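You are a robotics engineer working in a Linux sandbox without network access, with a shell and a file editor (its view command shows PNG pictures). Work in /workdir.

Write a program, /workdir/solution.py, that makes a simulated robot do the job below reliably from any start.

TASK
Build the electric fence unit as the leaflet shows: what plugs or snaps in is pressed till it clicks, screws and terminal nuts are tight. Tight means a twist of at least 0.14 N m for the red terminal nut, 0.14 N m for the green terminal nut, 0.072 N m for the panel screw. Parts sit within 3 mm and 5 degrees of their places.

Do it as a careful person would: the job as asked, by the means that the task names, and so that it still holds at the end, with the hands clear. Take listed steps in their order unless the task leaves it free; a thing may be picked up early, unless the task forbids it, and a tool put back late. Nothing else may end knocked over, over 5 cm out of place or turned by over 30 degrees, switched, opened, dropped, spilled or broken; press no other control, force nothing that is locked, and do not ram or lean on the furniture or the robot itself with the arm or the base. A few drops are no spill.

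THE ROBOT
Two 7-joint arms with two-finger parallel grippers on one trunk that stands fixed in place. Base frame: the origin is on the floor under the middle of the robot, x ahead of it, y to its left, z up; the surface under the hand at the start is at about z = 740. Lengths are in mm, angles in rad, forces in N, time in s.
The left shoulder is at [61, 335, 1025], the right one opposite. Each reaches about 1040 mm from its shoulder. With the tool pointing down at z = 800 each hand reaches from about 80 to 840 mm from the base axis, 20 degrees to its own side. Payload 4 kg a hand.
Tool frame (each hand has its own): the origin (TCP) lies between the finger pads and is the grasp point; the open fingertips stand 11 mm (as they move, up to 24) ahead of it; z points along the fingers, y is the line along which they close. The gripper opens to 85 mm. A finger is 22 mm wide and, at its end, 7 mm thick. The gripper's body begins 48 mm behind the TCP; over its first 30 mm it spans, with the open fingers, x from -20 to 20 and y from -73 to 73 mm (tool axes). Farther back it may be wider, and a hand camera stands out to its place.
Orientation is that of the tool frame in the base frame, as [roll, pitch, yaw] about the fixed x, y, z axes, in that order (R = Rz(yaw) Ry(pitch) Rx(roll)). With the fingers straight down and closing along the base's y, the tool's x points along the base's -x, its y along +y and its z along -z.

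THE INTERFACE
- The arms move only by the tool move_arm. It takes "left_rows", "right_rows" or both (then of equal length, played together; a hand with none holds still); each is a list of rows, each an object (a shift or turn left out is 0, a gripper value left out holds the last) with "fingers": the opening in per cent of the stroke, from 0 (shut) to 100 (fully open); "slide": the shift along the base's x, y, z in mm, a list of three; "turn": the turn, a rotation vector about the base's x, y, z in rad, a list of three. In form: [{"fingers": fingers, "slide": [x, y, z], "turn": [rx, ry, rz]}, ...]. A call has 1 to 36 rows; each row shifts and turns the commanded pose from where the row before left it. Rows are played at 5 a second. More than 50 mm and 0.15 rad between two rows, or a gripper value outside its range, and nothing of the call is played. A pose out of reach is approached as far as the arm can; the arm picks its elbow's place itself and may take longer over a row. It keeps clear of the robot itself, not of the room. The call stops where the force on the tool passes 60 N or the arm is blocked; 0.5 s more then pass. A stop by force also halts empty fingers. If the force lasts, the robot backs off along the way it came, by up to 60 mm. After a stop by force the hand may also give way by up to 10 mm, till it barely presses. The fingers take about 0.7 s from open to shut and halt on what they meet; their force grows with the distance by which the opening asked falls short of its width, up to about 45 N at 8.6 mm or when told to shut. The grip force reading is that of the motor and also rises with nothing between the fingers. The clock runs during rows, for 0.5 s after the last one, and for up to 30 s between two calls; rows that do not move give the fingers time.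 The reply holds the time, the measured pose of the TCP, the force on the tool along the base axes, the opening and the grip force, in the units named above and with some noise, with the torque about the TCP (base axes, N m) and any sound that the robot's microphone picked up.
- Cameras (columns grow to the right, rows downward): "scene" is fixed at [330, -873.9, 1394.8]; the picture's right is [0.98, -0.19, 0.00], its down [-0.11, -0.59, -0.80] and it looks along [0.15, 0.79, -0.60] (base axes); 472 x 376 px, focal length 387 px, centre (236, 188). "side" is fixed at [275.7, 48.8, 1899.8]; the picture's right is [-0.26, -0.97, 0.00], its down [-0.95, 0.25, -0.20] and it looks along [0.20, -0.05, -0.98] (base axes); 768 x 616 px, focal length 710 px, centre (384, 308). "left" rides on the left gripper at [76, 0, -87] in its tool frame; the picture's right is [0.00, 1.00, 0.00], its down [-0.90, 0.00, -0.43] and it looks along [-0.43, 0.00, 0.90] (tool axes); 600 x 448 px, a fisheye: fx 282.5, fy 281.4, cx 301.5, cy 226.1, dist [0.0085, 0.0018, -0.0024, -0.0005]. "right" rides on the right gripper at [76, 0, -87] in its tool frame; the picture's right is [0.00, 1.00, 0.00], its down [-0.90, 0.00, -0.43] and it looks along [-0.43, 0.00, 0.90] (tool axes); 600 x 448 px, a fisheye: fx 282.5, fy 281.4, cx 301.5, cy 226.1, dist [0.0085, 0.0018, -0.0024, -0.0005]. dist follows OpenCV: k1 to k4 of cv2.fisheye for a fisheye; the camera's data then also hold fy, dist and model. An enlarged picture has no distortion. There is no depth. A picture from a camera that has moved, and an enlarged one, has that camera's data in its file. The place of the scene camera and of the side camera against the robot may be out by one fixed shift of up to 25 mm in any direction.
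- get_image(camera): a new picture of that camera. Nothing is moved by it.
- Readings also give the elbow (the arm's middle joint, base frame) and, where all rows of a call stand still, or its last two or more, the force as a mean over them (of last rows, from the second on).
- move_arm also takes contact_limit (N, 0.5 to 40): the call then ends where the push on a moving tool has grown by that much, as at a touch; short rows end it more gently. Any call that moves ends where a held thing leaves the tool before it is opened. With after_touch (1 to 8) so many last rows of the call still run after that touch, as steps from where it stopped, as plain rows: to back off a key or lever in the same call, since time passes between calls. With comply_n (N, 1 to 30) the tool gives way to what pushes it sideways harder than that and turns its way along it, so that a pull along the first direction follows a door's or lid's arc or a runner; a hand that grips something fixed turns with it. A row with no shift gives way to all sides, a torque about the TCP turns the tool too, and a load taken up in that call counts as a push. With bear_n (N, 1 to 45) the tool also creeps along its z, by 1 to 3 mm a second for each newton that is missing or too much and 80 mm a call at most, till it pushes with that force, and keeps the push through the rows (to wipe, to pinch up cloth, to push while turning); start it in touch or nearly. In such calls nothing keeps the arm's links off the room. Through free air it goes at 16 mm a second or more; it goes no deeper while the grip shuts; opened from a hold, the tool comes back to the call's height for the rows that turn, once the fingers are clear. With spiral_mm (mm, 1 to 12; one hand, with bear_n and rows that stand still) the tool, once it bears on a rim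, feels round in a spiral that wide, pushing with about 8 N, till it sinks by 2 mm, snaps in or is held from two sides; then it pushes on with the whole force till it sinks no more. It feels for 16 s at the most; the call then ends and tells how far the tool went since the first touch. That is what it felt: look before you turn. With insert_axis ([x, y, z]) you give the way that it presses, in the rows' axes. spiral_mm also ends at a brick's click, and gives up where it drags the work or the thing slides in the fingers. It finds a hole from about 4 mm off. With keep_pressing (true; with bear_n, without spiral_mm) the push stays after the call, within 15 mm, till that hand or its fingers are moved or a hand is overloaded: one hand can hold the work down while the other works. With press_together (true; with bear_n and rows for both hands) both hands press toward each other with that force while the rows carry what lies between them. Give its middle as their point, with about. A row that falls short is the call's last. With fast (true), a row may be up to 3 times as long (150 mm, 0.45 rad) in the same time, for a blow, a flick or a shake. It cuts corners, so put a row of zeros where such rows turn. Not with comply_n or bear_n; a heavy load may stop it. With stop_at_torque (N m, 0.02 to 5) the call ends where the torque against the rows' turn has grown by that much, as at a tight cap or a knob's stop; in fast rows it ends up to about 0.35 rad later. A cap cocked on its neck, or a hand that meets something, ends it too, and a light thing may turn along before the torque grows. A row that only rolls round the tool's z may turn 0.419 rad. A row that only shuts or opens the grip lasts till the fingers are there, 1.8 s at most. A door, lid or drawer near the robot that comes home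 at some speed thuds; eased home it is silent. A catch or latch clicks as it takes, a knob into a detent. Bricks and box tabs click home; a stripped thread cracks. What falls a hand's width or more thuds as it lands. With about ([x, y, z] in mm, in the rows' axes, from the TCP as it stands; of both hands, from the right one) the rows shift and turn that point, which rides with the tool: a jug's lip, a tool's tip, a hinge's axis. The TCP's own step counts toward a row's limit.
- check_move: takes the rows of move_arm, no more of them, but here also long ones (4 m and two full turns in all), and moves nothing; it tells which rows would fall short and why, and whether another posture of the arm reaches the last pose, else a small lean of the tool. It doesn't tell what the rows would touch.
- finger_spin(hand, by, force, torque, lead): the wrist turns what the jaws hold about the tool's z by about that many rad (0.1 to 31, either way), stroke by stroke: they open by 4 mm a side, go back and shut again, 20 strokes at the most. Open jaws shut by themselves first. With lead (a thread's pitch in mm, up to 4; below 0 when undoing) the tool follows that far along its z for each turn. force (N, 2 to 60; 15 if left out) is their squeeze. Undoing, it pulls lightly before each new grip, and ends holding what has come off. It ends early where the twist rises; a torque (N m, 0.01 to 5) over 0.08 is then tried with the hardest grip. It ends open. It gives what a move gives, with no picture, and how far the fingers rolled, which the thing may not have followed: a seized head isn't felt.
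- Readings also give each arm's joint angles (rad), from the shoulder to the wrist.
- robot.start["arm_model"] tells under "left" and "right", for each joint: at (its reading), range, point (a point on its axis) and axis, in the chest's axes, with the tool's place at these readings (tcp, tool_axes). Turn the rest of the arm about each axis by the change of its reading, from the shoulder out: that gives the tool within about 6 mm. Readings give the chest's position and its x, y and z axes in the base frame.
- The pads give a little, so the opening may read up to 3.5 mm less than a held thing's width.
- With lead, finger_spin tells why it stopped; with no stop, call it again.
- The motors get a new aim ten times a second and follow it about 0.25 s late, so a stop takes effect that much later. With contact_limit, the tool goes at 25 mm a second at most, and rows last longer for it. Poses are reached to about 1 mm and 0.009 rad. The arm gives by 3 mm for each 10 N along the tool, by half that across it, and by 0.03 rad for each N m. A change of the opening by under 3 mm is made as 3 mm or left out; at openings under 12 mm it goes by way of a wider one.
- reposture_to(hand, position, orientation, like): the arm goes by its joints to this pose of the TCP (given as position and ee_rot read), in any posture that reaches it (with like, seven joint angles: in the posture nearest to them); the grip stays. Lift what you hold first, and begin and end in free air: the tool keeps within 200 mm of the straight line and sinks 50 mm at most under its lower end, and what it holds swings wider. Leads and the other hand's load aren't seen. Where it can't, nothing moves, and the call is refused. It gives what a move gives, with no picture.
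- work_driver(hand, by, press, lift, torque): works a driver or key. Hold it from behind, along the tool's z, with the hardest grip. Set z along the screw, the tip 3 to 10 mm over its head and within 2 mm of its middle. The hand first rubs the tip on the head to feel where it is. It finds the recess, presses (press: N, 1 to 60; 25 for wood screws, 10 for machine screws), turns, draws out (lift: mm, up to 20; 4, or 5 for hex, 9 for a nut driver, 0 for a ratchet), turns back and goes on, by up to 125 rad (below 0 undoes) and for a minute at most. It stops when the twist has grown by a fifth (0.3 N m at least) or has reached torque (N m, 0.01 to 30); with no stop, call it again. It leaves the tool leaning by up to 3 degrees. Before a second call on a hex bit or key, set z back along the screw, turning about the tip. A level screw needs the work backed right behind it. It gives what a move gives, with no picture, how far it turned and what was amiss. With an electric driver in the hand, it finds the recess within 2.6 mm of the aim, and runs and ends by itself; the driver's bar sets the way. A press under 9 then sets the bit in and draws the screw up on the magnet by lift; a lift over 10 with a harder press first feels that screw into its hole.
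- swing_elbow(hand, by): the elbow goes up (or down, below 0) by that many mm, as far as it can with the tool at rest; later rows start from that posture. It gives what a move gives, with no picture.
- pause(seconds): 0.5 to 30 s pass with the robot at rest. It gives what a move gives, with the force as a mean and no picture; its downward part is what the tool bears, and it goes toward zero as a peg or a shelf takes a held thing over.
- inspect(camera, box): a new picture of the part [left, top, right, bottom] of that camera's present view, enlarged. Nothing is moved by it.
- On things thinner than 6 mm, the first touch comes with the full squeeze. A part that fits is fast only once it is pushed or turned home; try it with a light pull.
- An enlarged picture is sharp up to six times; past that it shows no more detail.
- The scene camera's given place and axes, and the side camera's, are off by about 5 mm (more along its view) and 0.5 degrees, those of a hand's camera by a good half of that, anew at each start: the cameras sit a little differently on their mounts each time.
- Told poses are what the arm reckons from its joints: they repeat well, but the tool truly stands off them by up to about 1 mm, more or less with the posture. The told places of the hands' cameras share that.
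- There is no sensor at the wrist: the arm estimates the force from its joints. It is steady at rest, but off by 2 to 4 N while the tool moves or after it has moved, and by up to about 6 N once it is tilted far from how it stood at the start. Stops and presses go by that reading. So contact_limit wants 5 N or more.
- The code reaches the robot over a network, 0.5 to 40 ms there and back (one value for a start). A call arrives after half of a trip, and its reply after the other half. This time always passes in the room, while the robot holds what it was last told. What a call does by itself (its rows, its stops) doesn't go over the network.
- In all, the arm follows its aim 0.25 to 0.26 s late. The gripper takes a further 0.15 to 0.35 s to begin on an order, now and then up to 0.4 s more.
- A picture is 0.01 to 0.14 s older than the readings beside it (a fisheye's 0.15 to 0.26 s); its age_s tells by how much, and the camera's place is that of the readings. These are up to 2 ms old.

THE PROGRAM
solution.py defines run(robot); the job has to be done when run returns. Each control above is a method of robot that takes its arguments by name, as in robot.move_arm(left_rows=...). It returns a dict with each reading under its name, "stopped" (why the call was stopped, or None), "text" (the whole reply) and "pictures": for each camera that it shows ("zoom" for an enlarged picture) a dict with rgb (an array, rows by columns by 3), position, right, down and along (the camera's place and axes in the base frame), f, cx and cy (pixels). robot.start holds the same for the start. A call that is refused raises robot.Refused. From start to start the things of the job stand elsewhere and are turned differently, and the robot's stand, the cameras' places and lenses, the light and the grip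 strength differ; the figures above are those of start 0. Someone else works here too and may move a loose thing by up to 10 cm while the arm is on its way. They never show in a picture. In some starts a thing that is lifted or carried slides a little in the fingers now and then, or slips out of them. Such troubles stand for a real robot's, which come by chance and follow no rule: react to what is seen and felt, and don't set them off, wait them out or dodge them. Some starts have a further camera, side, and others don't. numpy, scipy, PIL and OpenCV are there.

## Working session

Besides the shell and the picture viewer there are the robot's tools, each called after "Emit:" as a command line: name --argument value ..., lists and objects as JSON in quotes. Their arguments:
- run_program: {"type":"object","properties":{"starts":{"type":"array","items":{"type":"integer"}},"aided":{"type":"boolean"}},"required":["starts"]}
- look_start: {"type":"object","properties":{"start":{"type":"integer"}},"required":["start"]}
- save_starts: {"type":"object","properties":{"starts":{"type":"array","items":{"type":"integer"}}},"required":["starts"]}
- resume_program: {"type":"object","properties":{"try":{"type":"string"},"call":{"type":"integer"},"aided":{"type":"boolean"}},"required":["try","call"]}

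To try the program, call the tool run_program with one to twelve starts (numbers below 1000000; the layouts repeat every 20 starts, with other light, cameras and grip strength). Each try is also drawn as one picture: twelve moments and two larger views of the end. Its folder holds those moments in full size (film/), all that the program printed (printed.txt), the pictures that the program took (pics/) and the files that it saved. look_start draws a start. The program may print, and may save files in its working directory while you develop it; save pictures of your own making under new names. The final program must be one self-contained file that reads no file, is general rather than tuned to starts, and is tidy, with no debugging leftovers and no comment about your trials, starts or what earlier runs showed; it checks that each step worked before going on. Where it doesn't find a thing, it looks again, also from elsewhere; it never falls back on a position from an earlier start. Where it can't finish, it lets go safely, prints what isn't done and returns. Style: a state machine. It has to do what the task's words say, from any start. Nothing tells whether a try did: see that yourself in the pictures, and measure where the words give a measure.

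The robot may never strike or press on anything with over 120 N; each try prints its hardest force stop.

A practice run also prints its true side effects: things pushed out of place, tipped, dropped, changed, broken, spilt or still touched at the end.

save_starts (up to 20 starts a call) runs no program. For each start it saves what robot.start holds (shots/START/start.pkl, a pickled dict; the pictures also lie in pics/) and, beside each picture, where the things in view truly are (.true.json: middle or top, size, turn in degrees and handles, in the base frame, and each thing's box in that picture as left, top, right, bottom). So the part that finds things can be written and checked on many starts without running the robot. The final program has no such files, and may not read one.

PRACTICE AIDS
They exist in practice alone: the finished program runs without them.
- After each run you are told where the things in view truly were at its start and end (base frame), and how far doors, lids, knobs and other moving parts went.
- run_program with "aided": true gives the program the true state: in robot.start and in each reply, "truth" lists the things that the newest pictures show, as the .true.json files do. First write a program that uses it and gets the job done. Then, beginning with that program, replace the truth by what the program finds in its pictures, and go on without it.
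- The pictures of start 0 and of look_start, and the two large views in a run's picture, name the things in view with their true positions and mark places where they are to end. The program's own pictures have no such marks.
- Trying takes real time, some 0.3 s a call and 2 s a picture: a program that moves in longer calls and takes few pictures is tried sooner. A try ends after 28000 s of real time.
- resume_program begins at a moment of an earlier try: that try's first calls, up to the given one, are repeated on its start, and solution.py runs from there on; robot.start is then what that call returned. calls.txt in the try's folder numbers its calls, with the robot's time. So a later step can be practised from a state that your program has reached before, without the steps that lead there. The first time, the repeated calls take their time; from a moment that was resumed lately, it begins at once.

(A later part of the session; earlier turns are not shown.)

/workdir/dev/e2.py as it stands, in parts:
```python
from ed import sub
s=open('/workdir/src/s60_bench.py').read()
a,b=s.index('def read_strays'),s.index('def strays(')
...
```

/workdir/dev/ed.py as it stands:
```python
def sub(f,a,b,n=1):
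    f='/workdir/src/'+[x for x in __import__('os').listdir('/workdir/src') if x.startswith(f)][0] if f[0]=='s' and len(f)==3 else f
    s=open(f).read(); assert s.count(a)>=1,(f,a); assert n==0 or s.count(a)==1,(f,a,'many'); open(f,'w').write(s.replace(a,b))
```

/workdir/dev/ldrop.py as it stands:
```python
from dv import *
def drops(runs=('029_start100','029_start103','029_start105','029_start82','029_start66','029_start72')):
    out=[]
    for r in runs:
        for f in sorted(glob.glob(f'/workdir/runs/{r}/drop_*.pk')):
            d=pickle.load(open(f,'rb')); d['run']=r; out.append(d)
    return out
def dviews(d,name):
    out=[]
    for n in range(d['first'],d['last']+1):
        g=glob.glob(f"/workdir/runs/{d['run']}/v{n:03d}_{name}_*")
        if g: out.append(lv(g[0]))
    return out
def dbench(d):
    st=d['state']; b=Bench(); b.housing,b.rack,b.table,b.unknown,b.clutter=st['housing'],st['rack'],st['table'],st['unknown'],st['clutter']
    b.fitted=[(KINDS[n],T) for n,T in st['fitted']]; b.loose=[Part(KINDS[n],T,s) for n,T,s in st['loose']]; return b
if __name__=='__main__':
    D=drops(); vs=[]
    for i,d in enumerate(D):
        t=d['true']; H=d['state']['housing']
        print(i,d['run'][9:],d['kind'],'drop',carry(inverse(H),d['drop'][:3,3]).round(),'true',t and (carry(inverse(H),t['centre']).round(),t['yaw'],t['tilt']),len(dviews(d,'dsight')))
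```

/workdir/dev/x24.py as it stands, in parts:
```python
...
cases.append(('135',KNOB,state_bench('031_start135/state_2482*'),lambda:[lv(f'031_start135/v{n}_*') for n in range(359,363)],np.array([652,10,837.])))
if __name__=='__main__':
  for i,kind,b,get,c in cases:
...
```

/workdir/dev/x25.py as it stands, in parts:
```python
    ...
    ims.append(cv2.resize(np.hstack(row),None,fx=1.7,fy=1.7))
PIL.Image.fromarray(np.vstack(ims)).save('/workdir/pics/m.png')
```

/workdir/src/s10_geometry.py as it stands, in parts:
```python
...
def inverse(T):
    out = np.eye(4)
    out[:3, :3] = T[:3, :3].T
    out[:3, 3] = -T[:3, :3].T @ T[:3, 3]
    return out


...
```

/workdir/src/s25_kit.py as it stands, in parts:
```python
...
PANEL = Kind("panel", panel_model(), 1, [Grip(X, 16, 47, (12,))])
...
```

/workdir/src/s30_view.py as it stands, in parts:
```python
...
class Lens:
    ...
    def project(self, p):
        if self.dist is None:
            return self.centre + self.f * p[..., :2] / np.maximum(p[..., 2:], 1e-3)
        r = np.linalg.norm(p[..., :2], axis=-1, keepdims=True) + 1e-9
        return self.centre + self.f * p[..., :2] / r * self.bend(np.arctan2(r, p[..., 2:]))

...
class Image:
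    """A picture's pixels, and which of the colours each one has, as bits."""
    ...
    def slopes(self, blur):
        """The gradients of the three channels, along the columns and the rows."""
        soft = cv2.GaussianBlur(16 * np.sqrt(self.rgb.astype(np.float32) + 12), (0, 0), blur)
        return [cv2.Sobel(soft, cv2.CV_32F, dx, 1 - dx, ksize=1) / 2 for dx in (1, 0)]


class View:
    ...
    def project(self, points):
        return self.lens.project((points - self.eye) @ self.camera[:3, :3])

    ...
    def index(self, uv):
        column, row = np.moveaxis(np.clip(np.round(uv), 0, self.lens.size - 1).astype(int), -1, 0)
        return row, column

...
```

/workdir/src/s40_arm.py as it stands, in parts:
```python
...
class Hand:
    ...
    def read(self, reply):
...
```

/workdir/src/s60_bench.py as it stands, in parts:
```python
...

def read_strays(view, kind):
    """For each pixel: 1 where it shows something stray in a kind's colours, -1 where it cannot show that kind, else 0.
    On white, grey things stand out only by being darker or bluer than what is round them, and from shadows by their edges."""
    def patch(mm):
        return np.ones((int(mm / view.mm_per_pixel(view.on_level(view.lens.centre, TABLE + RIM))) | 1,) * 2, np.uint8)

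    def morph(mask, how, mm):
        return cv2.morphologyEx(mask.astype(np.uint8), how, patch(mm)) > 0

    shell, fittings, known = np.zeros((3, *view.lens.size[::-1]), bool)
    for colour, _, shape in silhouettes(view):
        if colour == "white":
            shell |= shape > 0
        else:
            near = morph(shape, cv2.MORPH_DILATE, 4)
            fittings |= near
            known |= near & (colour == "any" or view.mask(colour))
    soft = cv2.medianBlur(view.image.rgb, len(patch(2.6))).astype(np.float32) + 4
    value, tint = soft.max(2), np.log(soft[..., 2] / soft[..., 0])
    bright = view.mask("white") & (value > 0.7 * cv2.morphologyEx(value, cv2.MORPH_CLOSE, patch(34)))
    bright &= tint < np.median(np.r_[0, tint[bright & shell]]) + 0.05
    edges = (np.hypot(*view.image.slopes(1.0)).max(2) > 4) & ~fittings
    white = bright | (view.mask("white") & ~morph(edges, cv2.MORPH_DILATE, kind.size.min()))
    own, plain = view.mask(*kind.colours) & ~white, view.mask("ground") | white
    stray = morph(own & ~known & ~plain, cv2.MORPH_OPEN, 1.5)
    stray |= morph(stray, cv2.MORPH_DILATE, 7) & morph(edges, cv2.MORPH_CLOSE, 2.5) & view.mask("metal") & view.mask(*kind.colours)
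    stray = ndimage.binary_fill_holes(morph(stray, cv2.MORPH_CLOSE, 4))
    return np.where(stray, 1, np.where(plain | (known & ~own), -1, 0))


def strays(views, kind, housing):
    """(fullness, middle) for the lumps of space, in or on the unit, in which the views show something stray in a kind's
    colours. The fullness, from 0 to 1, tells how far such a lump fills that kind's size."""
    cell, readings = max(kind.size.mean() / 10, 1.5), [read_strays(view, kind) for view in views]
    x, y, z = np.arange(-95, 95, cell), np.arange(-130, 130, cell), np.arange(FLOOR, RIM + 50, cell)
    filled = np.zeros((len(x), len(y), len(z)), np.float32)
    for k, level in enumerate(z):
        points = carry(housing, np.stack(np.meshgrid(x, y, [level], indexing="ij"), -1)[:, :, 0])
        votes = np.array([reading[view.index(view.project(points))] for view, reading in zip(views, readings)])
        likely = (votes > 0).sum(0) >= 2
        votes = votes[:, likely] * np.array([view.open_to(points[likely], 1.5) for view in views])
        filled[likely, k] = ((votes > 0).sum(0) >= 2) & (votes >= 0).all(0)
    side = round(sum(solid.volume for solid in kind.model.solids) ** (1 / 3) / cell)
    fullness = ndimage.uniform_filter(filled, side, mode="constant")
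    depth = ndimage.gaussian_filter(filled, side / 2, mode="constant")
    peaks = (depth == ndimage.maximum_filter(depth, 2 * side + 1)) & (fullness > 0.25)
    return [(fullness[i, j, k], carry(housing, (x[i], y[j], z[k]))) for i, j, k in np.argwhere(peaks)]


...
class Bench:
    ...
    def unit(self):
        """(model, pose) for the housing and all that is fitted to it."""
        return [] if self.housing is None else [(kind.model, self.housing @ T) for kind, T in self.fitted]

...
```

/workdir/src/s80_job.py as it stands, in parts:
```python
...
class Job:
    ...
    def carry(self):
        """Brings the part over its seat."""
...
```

```bash
cd /workdir; cat src/s30_view.py | head -150; cat /tmp/s0.txt
```

```text
# ----------------------------------------------------------------------------
# Pictures, and fitting models to their edges
# ----------------------------------------------------------------------------

EDGE_NOISE = 1.5
TABLE_RGB = np.array([119, 150, 135], np.float32) / 255
# Ranges of hue, saturation and value, once the picture is balanced on the table's green.
COLOURS = {
    "table": [(128, 175, 0.125, 0.29, 0.2, 9)],
    "wood": [(15, 43, 0.17, 0.58, 0.15, 9), (43, 54, 0.17, 0.4, 0.15, 9)],
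    "red": [(-25, 16, 0.28, 1, 0.15, 9)],
    "orange": [(16, 38, 0.55, 1, 0.35, 9), (16, 56, 0.3, 1, 0.62, 9)],
    "amber": [(33, 56, 0.55, 1, 0.4, 9), (36, 70, 0.28, 1, 0.62, 9)],
    "gold": [(30, 66, 0.3, 1, 0.3, 9)],
    "yellow": [(42, 72, 0.48, 1, 0.3, 9), (44, 76, 0.28, 1, 0.62, 9)],
    "green": [(75, 148, 0.28, 1, 0.2, 9), (75, 134, 0.17, 1, 0.2, 9)],
    "blue": [(200, 235, 0.4, 1, 0.2, 9)],
    "black": [(-60, 300, 0, 0.16, 0, 0.54), (-60, 300, 0, 0.5, 0, 0.22)],
    "grey": [(-60, 300, 0, 0.125, 0.42, 9)],
    "white": [(-60, 300, 0, 0.125, 0.3, 9)],
    "metal": [(-60, 300, 0, 0.135, 0, 9)],
}
GLARE = ((246, 150, 0), (255, 255, 200))
COLOUR_BITS = {name: 1 << k for k, name in enumerate(COLOURS)}
COLOUR_BITS["ground"] = COLOUR_BITS["table"] | COLOUR_BITS["wood"]


def table_colour(rgb):
    """The table's colour in a picture, whatever the camera's cast; None where too little of it shows."""
    pixels = (rgb[::4, ::4].reshape(-1, 3).astype(np.float32) + 0.5) / 255
    red, green, blue = np.log(pixels).T
    table = (np.abs(green - (red + blue) / 2 - 0.17) < 0.1) & (np.abs(red - blue + 0.1) < 0.24) & (pixels[:, 1] > 0.15)
    return np.median(pixels[table], 0) if table.mean() > 0.15 else None


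class Lens:
    """A camera's projection. Pixel places are array indices."""

    def __init__(self, picture):
        self.f = np.array([picture["f"], picture.get("fy", picture["f"])], float)
        self.centre = np.array([picture["cx"], picture["cy"]], float) - 0.5
        self.dist = picture.get("dist")
        self.size = np.array(picture["rgb"].shape[1::-1])

    def bend(self, angle):
        k, a2 = self.dist, angle * angle
        return angle * (1 + a2 * (k[0] + a2 * (k[1] + a2 * (k[2] + a2 * k[3]))))

    def project(self, p):
        if self.dist is None:
            return self.centre + self.f * p[..., :2] / np.maximum(p[..., 2:], 1e-3)
        r = np.linalg.norm(p[..., :2], axis=-1, keepdims=True) + 1e-9
        return self.centre + self.f * p[..., :2] / r * self.bend(np.arctan2(r, p[..., 2:]))

    def ray(self, uv):
        m = (np.asarray(uv, float) - self.centre) / self.f
        if self.dist is None:
            return unit(np.concatenate([m, np.ones_like(m[..., :1])], -1))
        r = np.linalg.norm(m, axis=-1, keepdims=True) + 1e-9
        angle = r
        for _ in range(3):
            angle = angle + r - self.bend(angle)
        return np.concatenate([m / r * np.sin(angle), np.cos(angle)], -1)

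    def shows(self, uv, border=3):
        inside = ((uv >= border) & (uv <= self.size - 1 - border)).all(-1)
        if self.dist is not None:
            inside &= np.linalg.norm((uv - self.centre) / self.f, axis=-1) < 1.03
        return inside


class Image:
    """A picture's pixels, and which of the colours each one has, as bits."""

    def __init__(self, rgb, table_rgb):
        self.rgb, self.table_rgb = np.asarray(rgb, np.uint8), table_rgb
        balanced = cv2.GaussianBlur(self.rgb.astype(np.float32), (0, 0), 0.7) * (TABLE_RGB / table_rgb / 255)
        hue, saturation, value = cv2.split(cv2.cvtColor(balanced, cv2.COLOR_RGB2HSV))
        hsv = cv2.merge([(hue + 60) % 360 - 60, saturation, value])
        self.colours = np.zeros(hue.shape, np.uint16)
        for name, ranges in COLOURS.items():
            self.colours[np.any([cv2.inRange(hsv, r[::2], r[1::2]) for r in ranges], 0)] |= COLOUR_BITS[name]
        self.colours[cv2.inRange(self.rgb, *GLARE) > 0] |= sum(COLOUR_BITS[name] for name in ("orange", "amber", "yellow"))

    @functools.lru_cache(7)
    def slopes(self, blur):
        """The gradients of the three channels, along the columns and the rows."""
        soft = cv2.GaussianBlur(16 * np.sqrt(self.rgb.astype(np.float32) + 12), (0, 0), blur)
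        return [cv2.Sobel(soft, cv2.CV_32F, dx, 1 - dx, ksize=1) / 2 for dx in (1, 0)]


class View:
    """A picture, the poses of its camera and of the tool, and the (model, pose) pairs that stand in its way."""

    def __init__(self, picture, camera, blockers=(), table_rgb=TABLE_RGB, tool=None):
        self.lens = Lens(picture)
        self.image = Image(picture["rgb"], table_rgb)
        self.camera, self.tool = camera, tool
        self.blockers = list(blockers)

    @property
    def eye(self):
        return self.camera[:3, 3]

    def project(self, points):
        return self.lens.project((points - self.eye) @ self.camera[:3, :3])

    def ray(self, uv):
        return self.lens.ray(uv) @ self.camera[:3, :3].T

    def on_level(self, uv, z):
        way = self.ray(uv)
        return self.eye + way * (z - self.eye[2]) / np.minimum(way[..., 2:], -1e-3)

    def mm_per_pixel(self, point):
        depth = (point - self.eye) @ self.camera[:3, 2] if self.lens.dist is None else np.linalg.norm(point - self.eye)
        return max(depth, 1.0) / self.lens.f[0]

    def open_to(self, points, margin=1.0):
        """Which points are in the picture with no blocker before them."""
        free = self.lens.shows(self.project(points))
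        for model, T in self.blockers:
            back = inverse(T)
            free[free] = ~model.hides(carry(back, self.eye), carry(back, points[free]), margin)
        return free

    def behind(self, blockers):
        """This view with more things in its way."""
        other = copy.copy(self)
        other.blockers = self.blockers + list(blockers)
        return other

    def mask(self, *colours):
        """Which pixels have one of these colours."""
        return self.image.colours & sum(COLOUR_BITS[colour] for colour in colours) > 0

    def index(self, uv):
        column, row = np.moveaxis(np.clip(np.round(uv), 0, self.lens.size - 1).astype(int), -1, 0)
        return row, column

    def has_colour(self, colour, uv):
        return self.image.colours[self.index(uv)] & COLOUR_BITS[colour] > 0

    def contrast(self, uv, normals, blur):
        """How strongly the colour changes across lines with these normals, as the height of a step."""
        gx, gy = (sample(g, uv) for g in self.image.slopes(blur))
        across = gx * normals[..., :1] + gy * normals[..., 1:]
        along = gy * normals[..., :1] - gx * normals[..., 1:]
        return 2.5 * blur * np.maximum(np.linalg.norm(across, axis=-1) - np.linalg.norm(along, axis=-1), 0)

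1 black rocker (true) unit [(0.38, 7)]
1 screw  unit [(0.97, 9), (0.36, 124)]
1 knob  unit [(0.46, 8)]
3 screw (true) unit [(1.0, 81), (0.87, 131), (0.86, 49), (0.67, 113)]
3 knob  unit [(0.72, 81), (0.33, 127)]
4 black rocker (true) unit [(0.9, 5), (0.43, 117)]
4 screw  unit [(1.0, 68), (1.0, 3), (0.98, 121), (0.86, 73), (0.27, 43)]
4 knob  unit [(0.95, 4), (0.71, 67), (0.48, 116)]
7 screw (true) unit [(1.0, 14), (0.98, 111), (0.72, 72), (0.43, 56), (0.29, 63)]
7 knob  unit [(0.97, 15), (0.57, 110)]
8 black rocker (true) unit [(0.88, 152), (0.43, 7), (0.42, 59)]
8 screw  unit [(1.0, 101), (1.0, 154), (0.96, 63), (0.91, 8), (0.8, 172)]
8 knob  unit [(0.91, 152), (0.71, 104), (0.47, 58), (0.46, 7)]
9 display (true) unit [(0.65, 5), (0.55, 101), (0.47, 55)]
9 screw  unit [(1.0, 8), (1.0, 56), (0.94, 51), (0.92, 103), (0.58, 82), (0.42, 71)]
9 knob  unit [(0.97, 56), (0.96, 9), (0.44, 96)]
10 red rocker (true) unit [(0.91, 119), (0.72, 175), (0.52, 9)]
10 screw  unit [(1.0, 9), (1.0, 38), (1.0, 114), (1.0, 177), (0.91, 97), (0.89, 93)]
10 knob  unit [(0.94, 120), (0.74, 176), (0.56, 33), (0.53, 11)]
12 red rocker (true) unit [(0.92, 4)]
12 screw  unit [(1.0, 5), (0.45, 145)]
12 knob  unit [(0.72, 5)]
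13 black rocker (true) unit [(0.81, 65), (0.51, 8)]
13 screw  unit [(1.0, 66), (0.99, 9)]
13 knob  unit [(0.88, 66), (0.54, 7)]
15 black rocker (true) unit [(0.76, 162), (0.75, 3), (0.42, 106)]
15 screw  unit [(1.0, 85), (1.0, 161), (1.0, 4), (0.91, 108), (0.26, 104), (0.26, 55)]
15 knob  unit [(0.86, 86), (0.85, 160), (0.79, 3)]
17 display (true) off [(0.44, 133), (0.29, 274)]
17 screw  off [(1.0, 197), (1.0, 131), (0.82, 272), (0.78, 220), (0.71, 235)]
17 knob  off [(0.92, 198), (0.91, 133), (0.36, 269)]
18 black rocker (true) unit [(0.76, 41), (0.75, 130), (0.58, 32)]
18 screw  unit [(1.0, 35), (1.0, 53), (1.0, 40), (1.0, 130), (0.99, 8), (0.77, 173)]
18 knob  unit [(0.84, 42), (0.84, 51), (0.82, 131)]
20 screw (true) unit [(1.0, 104), (1.0, 106), (1.0, 30), (0.98, 78), (0.97, 93), (0.78, 78)]
20 knob  unit [(0.92, 103), (0.64, 29)]
21 lamp (true) unit [(0.95, 41), (0.86, 161), (0.46, 79), (0.45, 114), (0.45, 5)]
21 screw  unit [(1.0, 116), (1.0, 80), (1.0, 161), (1.0, 40), (0.93, 93), (0.92, 187)]
21 knob  unit [(0.89, 41), (0.84, 79), (0.75, 162), (0.38, 114)]
22 transformer (true) unit [(1.0, 16), (0.31, 143)]
23 capacitor (true) unit [(0.99, 28)]
24 battery (true) unit [(0.92, 7)]
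25 board (true) unit [(1.0, 9), (1.0, 95), (0.94, 102)]
26 siren (true) unit [(0.94, 22), (0.86, 94), (0.69, 79), (0.52, 97)]
27 battery (true) unit [(0.86, 11)]
28 board (true) unit [(1.0, 27), (1.0, 128), (0.73, 185), (0.62, 195)]
29 siren (true) unit [(0.98, 4), (0.69, 105), (0.64, 113)]
31 siren (true) unit [(1.0, 13), (0.68, 108), (0.62, 118), (0.56, 177), (0.25, 188)]
32 relay (true) unit [(0.83, 48), (0.66, 8)]
33 red fuse (true) unit [(0.97, 9)]
34 yellow fuse (true) off [(1.0, 834)]
36 red fuse (true) unit [(0.69, 7)]
37 yellow fuse (true) unit [(0.92, 6)]
139 screw (true) unit [(1.0, 106), (0.5, 3), (0.46, 115)]
139 knob  unit [(0.55, 103)]
135 knob (true) unit [(0.87, 5)]
135 screw  unit [(1.0, 4)]
```

```bash
cd /workdir/dev; cat > x26.py <<'EOF'
from x24 import *
ims=[]
for i,kind,b,get,c in cases:
    if str(i) not in sys.argv[1:]: continue
    vs=get(); print(i,carry(inverse(b.housing),c))
    for v in vs: v.blockers=[x for x in v.blockers if x[0].high[2]<30 and x[0].low[2]<-50]+b.unit()
    row=[]
    for v in vs[:3]:
        u=np.clip(v.project(c).astype(int),70,v.lens.size-70); sl=np.s_[u[1]-70:u[1]+70,u[0]-70:u[0]+70]
        e=np.hypot(*v.image.slopes(1.0)).max(2)
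        r=read_strays(v,kind)
        m=np.zeros_like(v.image.rgb); m[r>0]=(255,255,0); m[r<0]=(0,0,120)
        row+=[v.image.rgb[sl],np.repeat(np.clip(e*40,0,255).astype(np.uint8)[...,None],3,2)[sl],m[sl]]
    ims.append(cv2.resize(np.hstack(row),None,fx=1.5,fy=1.5))
PIL.Image.fromarray(np.vstack(ims)).save('/workdir/pics/m.png')
EOF
OMP_NUM_THREADS=1 timeout 500 python3 x26.py 3 7 20 139 135
```

```text
3 [   3.95 -105.57   89.8 ]
7 [ -20.04 -102.54   94.82]
20 [-18.26  88.78  89.92]
139 [  7.09 108.22  89.81]
135 [-37.04 -41.1   97.  ]
```

View /workdir/pics/m.png

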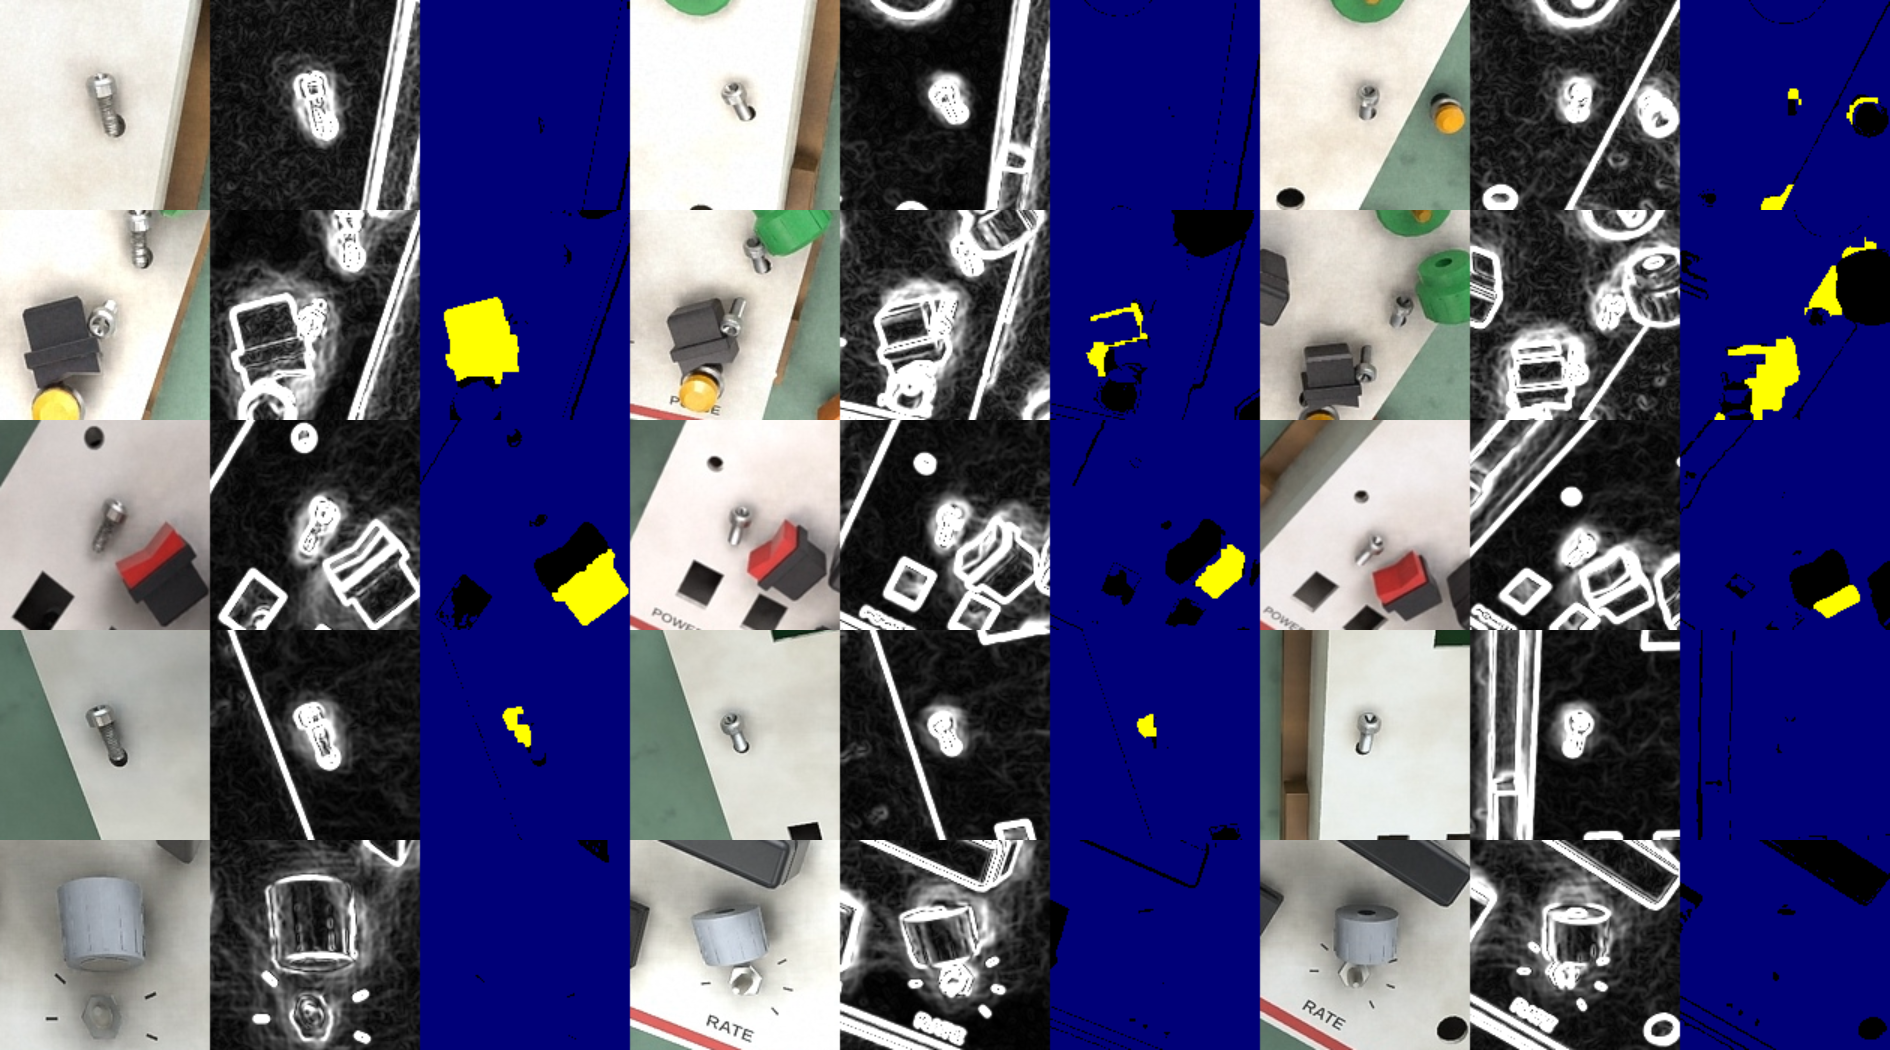

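```bash
cd /workdir/dev; cat ../src/s20_models.py | sed -n 1,139p | grep -n "panel_model" -A16; python3 - <<'EOF'
import re
s=open('x24.py').read()
s=s.replace("if __name__=='__main__':","for c in cases:\n    b=c[2]\n    ks=[k for k,_ in b.fitted]\n    if PANEL in ks: b.fitted=b.fitted[:1]+b.fitted[ks.index(PANEL):]\nif __name__=='__main__':")
open('x24.py','w').write(s)
EOF
OMP_NUM_THREADS=1 timeout 500 python3 x26.py 3 7 20 139 135
```

```text
64:def panel_model():
65-    z = PANEL_TOP
66-    solids = [box(178, 248, 0, z, "white"), rounded_box(16, 102, 42, 52, 1.5, "black", edges="outline")]
67-    solids += [box(15, 10, z, 43, "black", (0, y), "none") for y in (46, -46)]
68-    solids += [box(5, 236, z - 1, z + 0.1, "red", (-83, 0), "none")]
69-    solids += [turned([(29.7, z), (29.7, z + 2)], colour, at) for colour, at in STUDS.items()]
70-    solids += [turned([(6, z), (6, 38)], "any", at, "none", 8) for at in (*STUDS.values(), (-52, -46))]
71-    holes = [rectangle(19.8, 13.8, z, at) for at in ROCKER_HOLES] + [circle(5.6, z, at, 12) for at in POSTS]
72-    holes += [rectangle(22.4, 44.4, z, (52, 62)), circle(12.4, z, (-52, -94))]
73-    return Model(solids + [Solid(np.vstack([hole, hole - UP]), "any", "none") for hole in holes], holes)
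74-
75-
76-def screw_model():
77-    return Model([turned([(3.6, 0), (4.8, 0.7), (4.8, 12)], "metal", sides=12),
78-                  turned([(9, 12), (9, 14.4), (7.2, 16)], "metal", sides=12)])
79-
80-
3 [   3.95 -105.57   89.8 ]
7 [ -20.04 -102.54   94.82]
20 [-18.26  88.78  89.92]
139 [  7.09 108.22  89.81]
135 [-37.04 -41.1   97.  ]
```

View /workdir/pics/m.png

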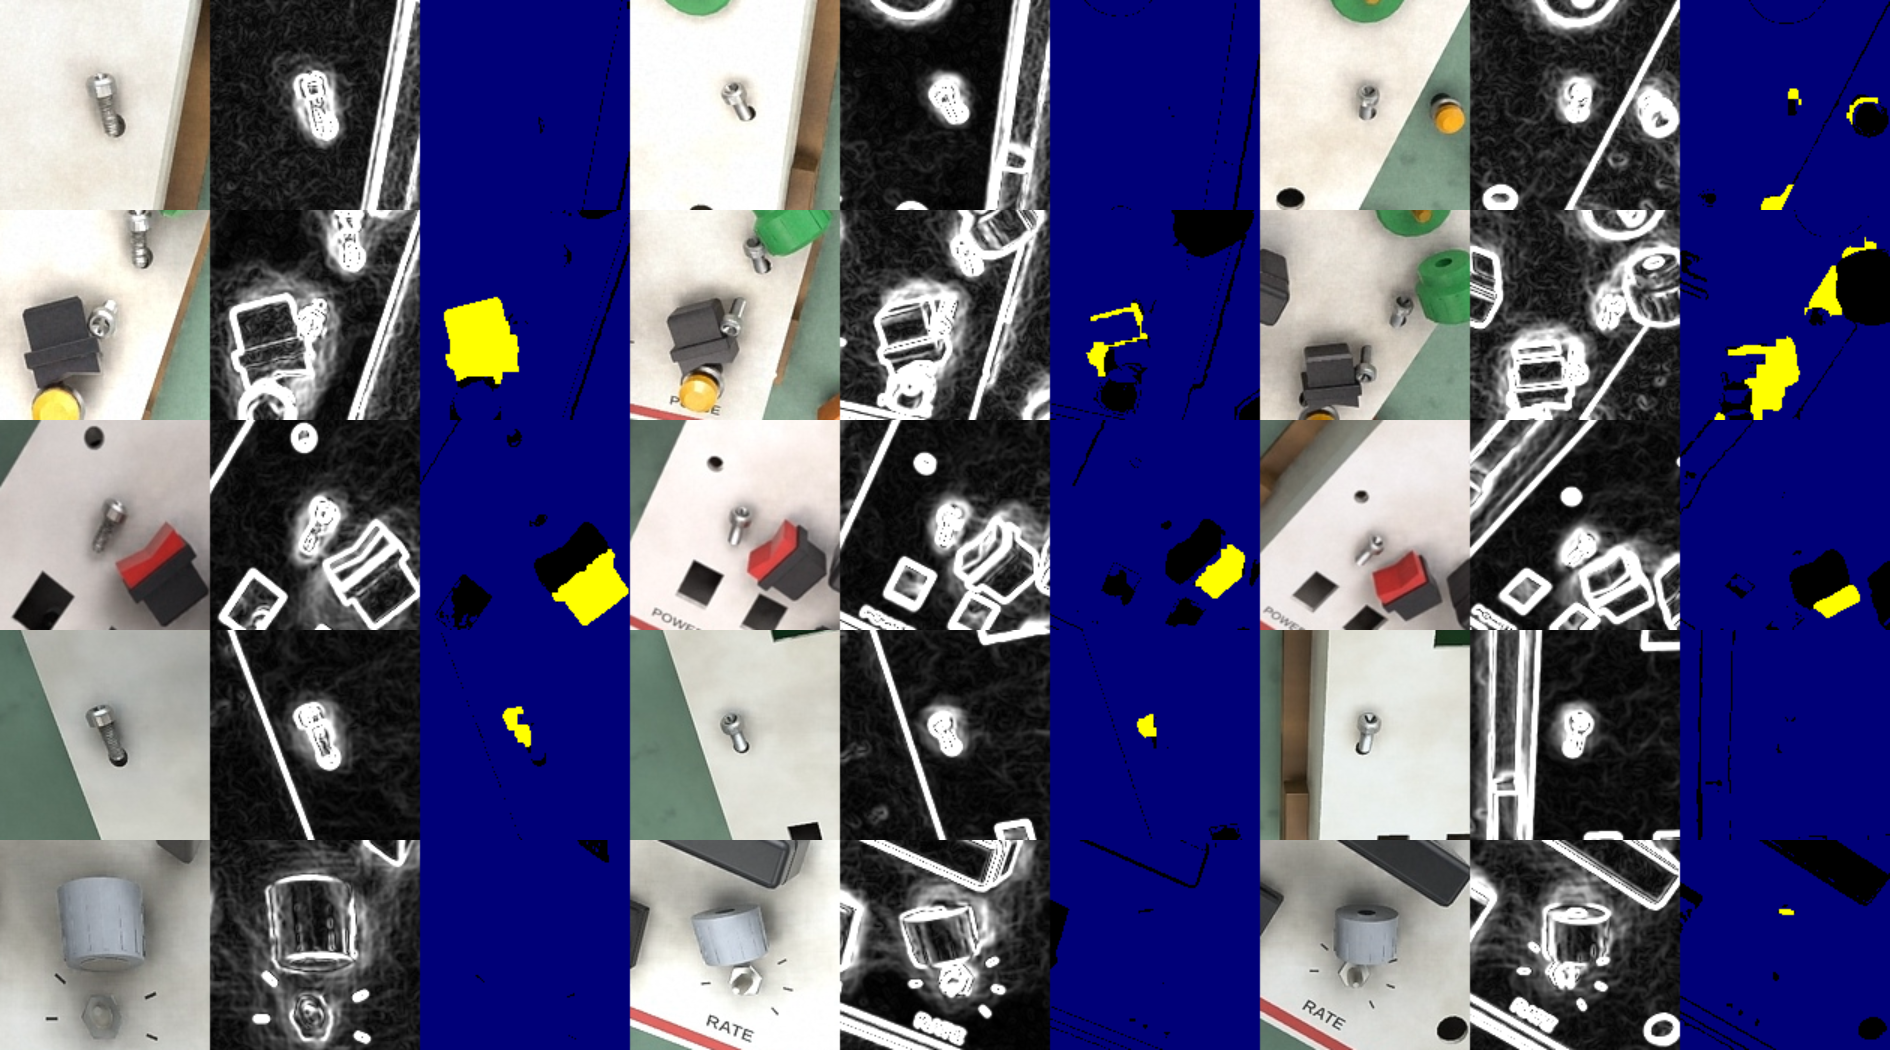

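```bash
cd /workdir/dev; sed -n 1,40p ../src/s20_models.py; cat > x27.py <<'EOF'
from x24 import *
import dv
src=open('/workdir/src/s60_bench.py').read()
a=src.index('def read_strays'); b_=src.index('def strays')
code=src[a:b_].replace("    return np.where(stray, 1","    return dict(fit=fittings,known=known,bright=bright,edges=edges,white=white,stray=stray)\n    return np.where(stray, 1")
g=dict(read_strays.__globals__); exec(code,g)
ims=[]
for i,kind,b,get,c in cases:
    if str(i) not in sys.argv[1:]: continue
    vs=get()
    for v in vs: v.blockers=[x for x in v.blockers if x[0].high[2]<30 and x[0].low[2]<-50]+b.unit()
    v=vs[0]; r=g['read_strays'](v,kind)
    ims.append(cv2.resize(np.hstack([v.image.rgb]+[np.repeat((255*m.astype(np.uint8))[...,None],3,2) for m in r.values()]),None,fx=.45,fy=.45))
PIL.Image.fromarray(np.vstack(ims)).save('/workdir/pics/m.png')
EOF
OMP_NUM_THREADS=1 timeout 500 python3 x27.py 3 20 139 135
```

```text
# ----------------------------------------------------------------------------
# The kit. A part's frame has its origin in the middle of its foot and the axes
# that it has when fitted: x to the back of the unit, y to its left, z up.
# ----------------------------------------------------------------------------

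TABLE = 740.0
RIM = 83.0
FLOOR = 10.0
BOARD_SEAT = 28.0
SOCKET_TOP = 10.6
PANEL_TOP = 18.0
RACK_SLOT = 9.0
POSTS = ((0, 108), (0, -108))
ROCKER_HOLES = tuple((-52, y) for y in (92, 62, 32, 2))
STUDS = {"red": (50, -30), "green": (50, -85)}


def housing_model(with_inside=False):
    solids = [box(3, 240, 0, RIM, "white", (x, 0), "none") for x in (83.5, -83.5)]
    solids += [box(170, 3, 0, RIM, "white", (0, y), "none") for y in (118.5, -118.5)]
    solids += [turned([(14, 0), (14, RIM)], "white", at, "none", 12) for at in POSTS]
    solids += [box(170, 240, 0, FLOOR, "white", edges="none"), box(198, 268, 0, 8, "wood", edges="none")]
    for a, b in itertools.product((1, -1), repeat=2):
        solids += [box(13, 46, 8, 22, "wood", (a * 92, b * 111), "none"), box(46, 13, 8, 22, "wood", (a * 76, b * 127), "none")]
    marks = [circle(d, RIM, at) for at in POSTS for d in (5, 14)]
    if with_inside:
        marks += [rectangle(sx, sy, 22, (40, y)) for sx, sy, y in ((52, 58, -72), (38, 62, -5), (46, 78, 68))]
        marks += [circle(d, 22.6, (-40, -68)) for d in (43.3, 49.5)]
    return Model(solids, marks, [rectangle(170, 240, RIM), rectangle(164, 234, RIM)[::-1]])


def block_model(sx, sy, height, radius, colour, terminal, label, extra=()):
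    terminals = [box(8, 6, height - 1, height + 1.6, "gold", (0, y)) for y in (terminal, -terminal)]
    labels = [box(0.2, 0.8 * sy, label, label + 11, "any", (x, 0)) for x in (sx / 2, -sx / 2)]
    return Model([rounded_box(sx, sy, 0, height, radius, colour, edges="outline"), *terminals, *labels, *extra])


def siren_model():
    return Model([turned([(39.6, 0), (41.8, 1.2), (41.8, 32.9), (35.6, 36)], "black"),
                  turned([(27.7, 35), (27.7, 36.3)], "yellow"), turned([(8, 35), (8, 36.4)], "black")])
```

View /workdir/pics/m.png

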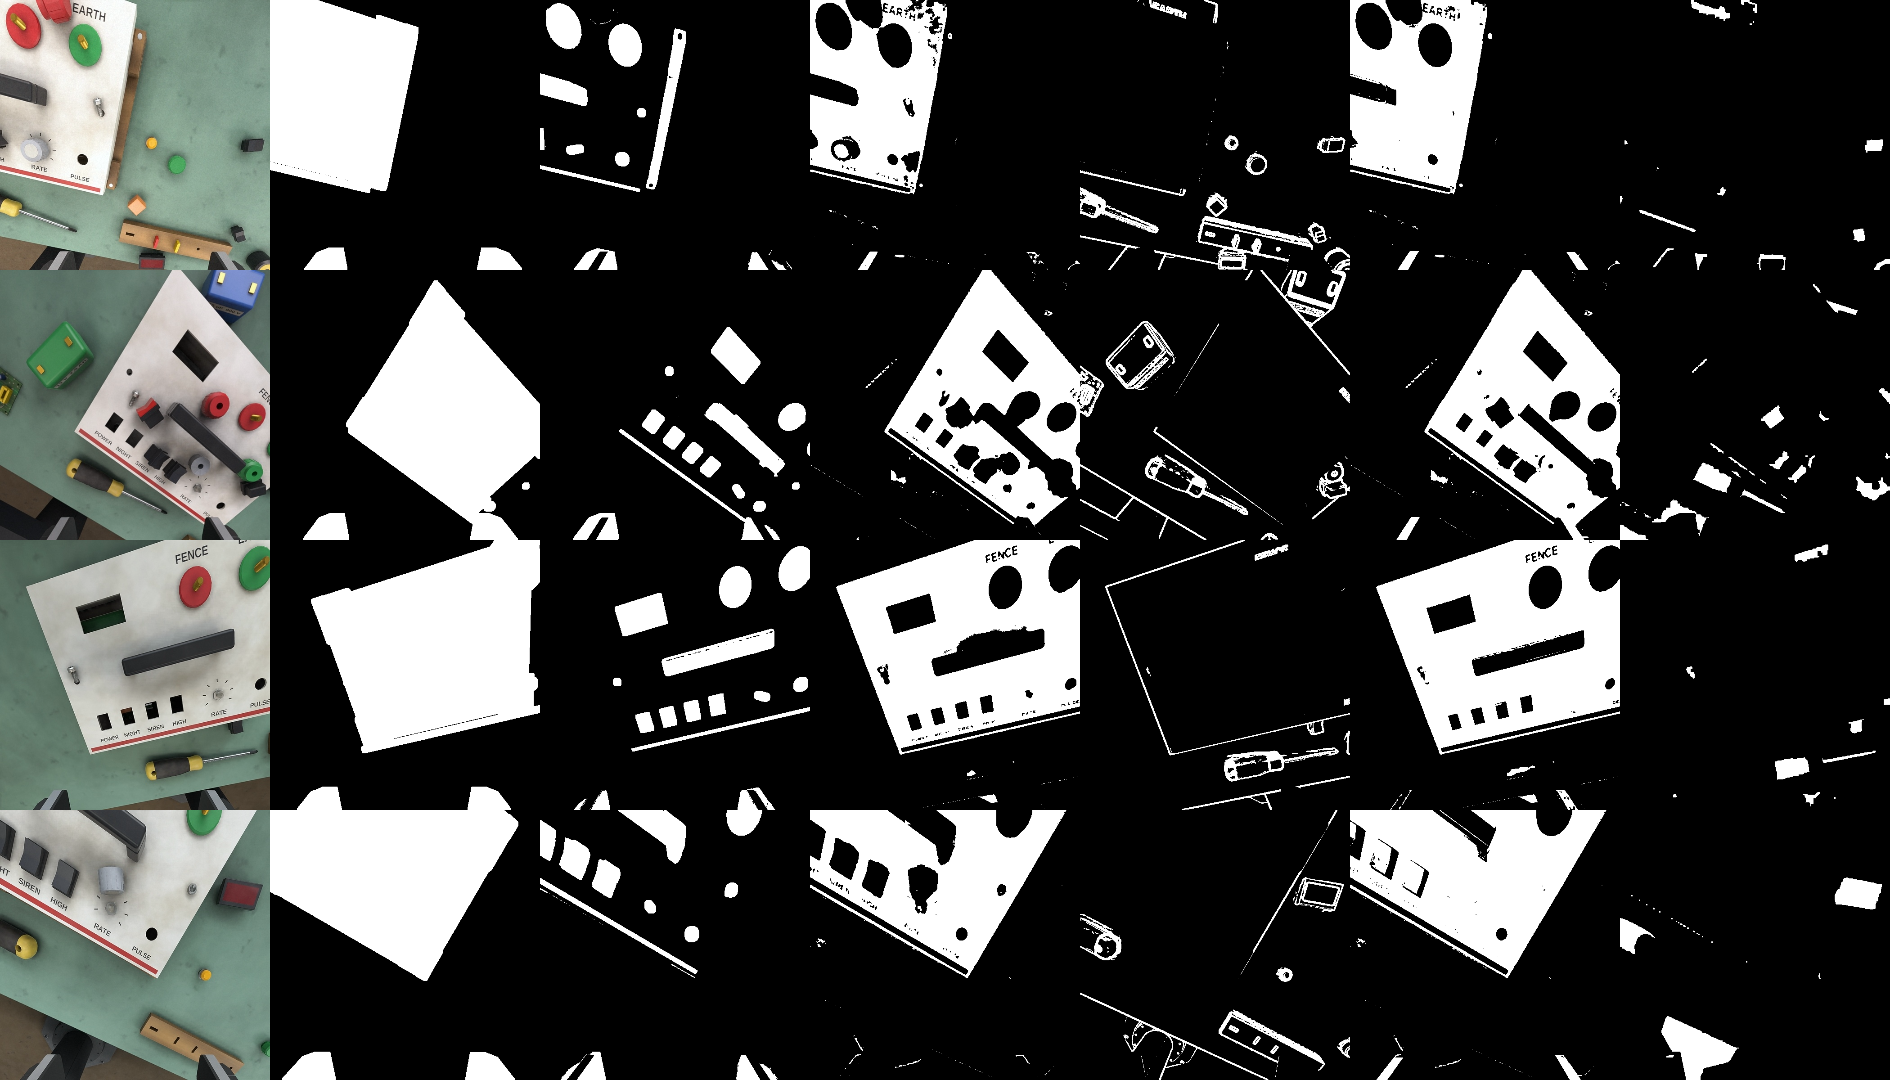

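```bash
cd /workdir/dev; python3 - <<'EOF'
from ed import sub
sub('s60','''            shell |= shape > 0
        else:
''','''            shell |= shape > 0
        elif colour != "wood":
''')
EOF
OMP_NUM_THREADS=1 timeout 500 python3 x26.py 3 7 20 139 135; (OMP_NUM_THREADS=1 timeout 500 python3 x24.py > /tmp/s1.txt 2>&1; grep true /tmp/s1.txt; tail -4 /tmp/s1.txt)
```

```text
3 [   3.95 -105.57   89.8 ]
7 [ -20.04 -102.54   94.82]
20 [-18.26  88.78  89.92]
139 [  7.09 108.22  89.81]
135 [-37.04 -41.1   97.  ]
1 black rocker (true) unit [(0.39, 7)]
3 screw (true) unit [(0.99, 132), (0.94, 76), (0.94, 129), (0.9, 80), (0.79, 90), (0.79, 112)]
4 black rocker (true) unit [(0.91, 5), (0.46, 115)]
7 screw (true) unit [(1.0, 13), (0.92, 102), (0.9, 119), (0.84, 56), (0.74, 72), (0.68, 31)]
8 black rocker (true) unit [(0.91, 152), (0.45, 58), (0.44, 6)]
9 display (true) unit [(0.77, 4), (0.59, 101)]
10 red rocker (true) unit [(0.98, 126), (0.53, 9)]
12 red rocker (true) unit [(0.92, 4)]
13 black rocker (true) unit [(0.82, 65), (0.5, 8)]
15 black rocker (true) unit [(0.78, 160), (0.76, 3), (0.41, 106)]
17 display (true) off [(0.45, 133), (0.29, 274)]
18 black rocker (true) unit [(0.78, 41), (0.77, 130), (0.6, 32)]
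20 screw (true) unit [(1.0, 105), (1.0, 31), (0.98, 79), (0.97, 4), (0.97, 79), (0.71, 144)]
21 lamp (true) unit [(0.96, 41), (0.86, 161), (0.5, 114), (0.48, 79), (0.46, 5)]
22 transformer (true) unit [(1.0, 16), (0.33, 143)]
23 capacitor (true) unit [(0.99, 28)]
24 battery (true) unit [(0.92, 7)]
25 board (true) unit [(1.0, 7), (1.0, 93), (0.97, 100)]
26 siren (true) unit [(0.97, 21), (0.84, 70), (0.84, 87), (0.53, 95)]
27 battery (true) unit [(0.86, 11)]
28 board (true) unit [(1.0, 27), (1.0, 126), (0.75, 185), (0.62, 195)]
29 siren (true) unit [(0.98, 4), (0.69, 105), (0.64, 113)]
31 siren (true) unit [(1.0, 10), (0.69, 108), (0.62, 118), (0.58, 177), (0.27, 188)]
32 relay (true) unit [(0.83, 48), (0.66, 8)]
33 red fuse (true) unit [(0.97, 9)]
34 yellow fuse (true) off [(1.0, 834)]
36 red fuse (true) unit [(0.69, 7)]
37 yellow fuse (true) unit [(0.92, 6)]
139 screw (true) unit [(0.88, 4), (0.66, 151), (0.43, 86)]
135 knob (true) unit [(0.91, 5), (0.28, 110)]
139 screw (true) unit [(0.88, 4), (0.66, 151), (0.43, 86)]
139 knob  unit []
135 knob (true) unit [(0.91, 5), (0.28, 110)]
135 screw  unit [(1.0, 4), (0.81, 111), (0.74, 116), (0.58, 132), (0.52, 105)]
```

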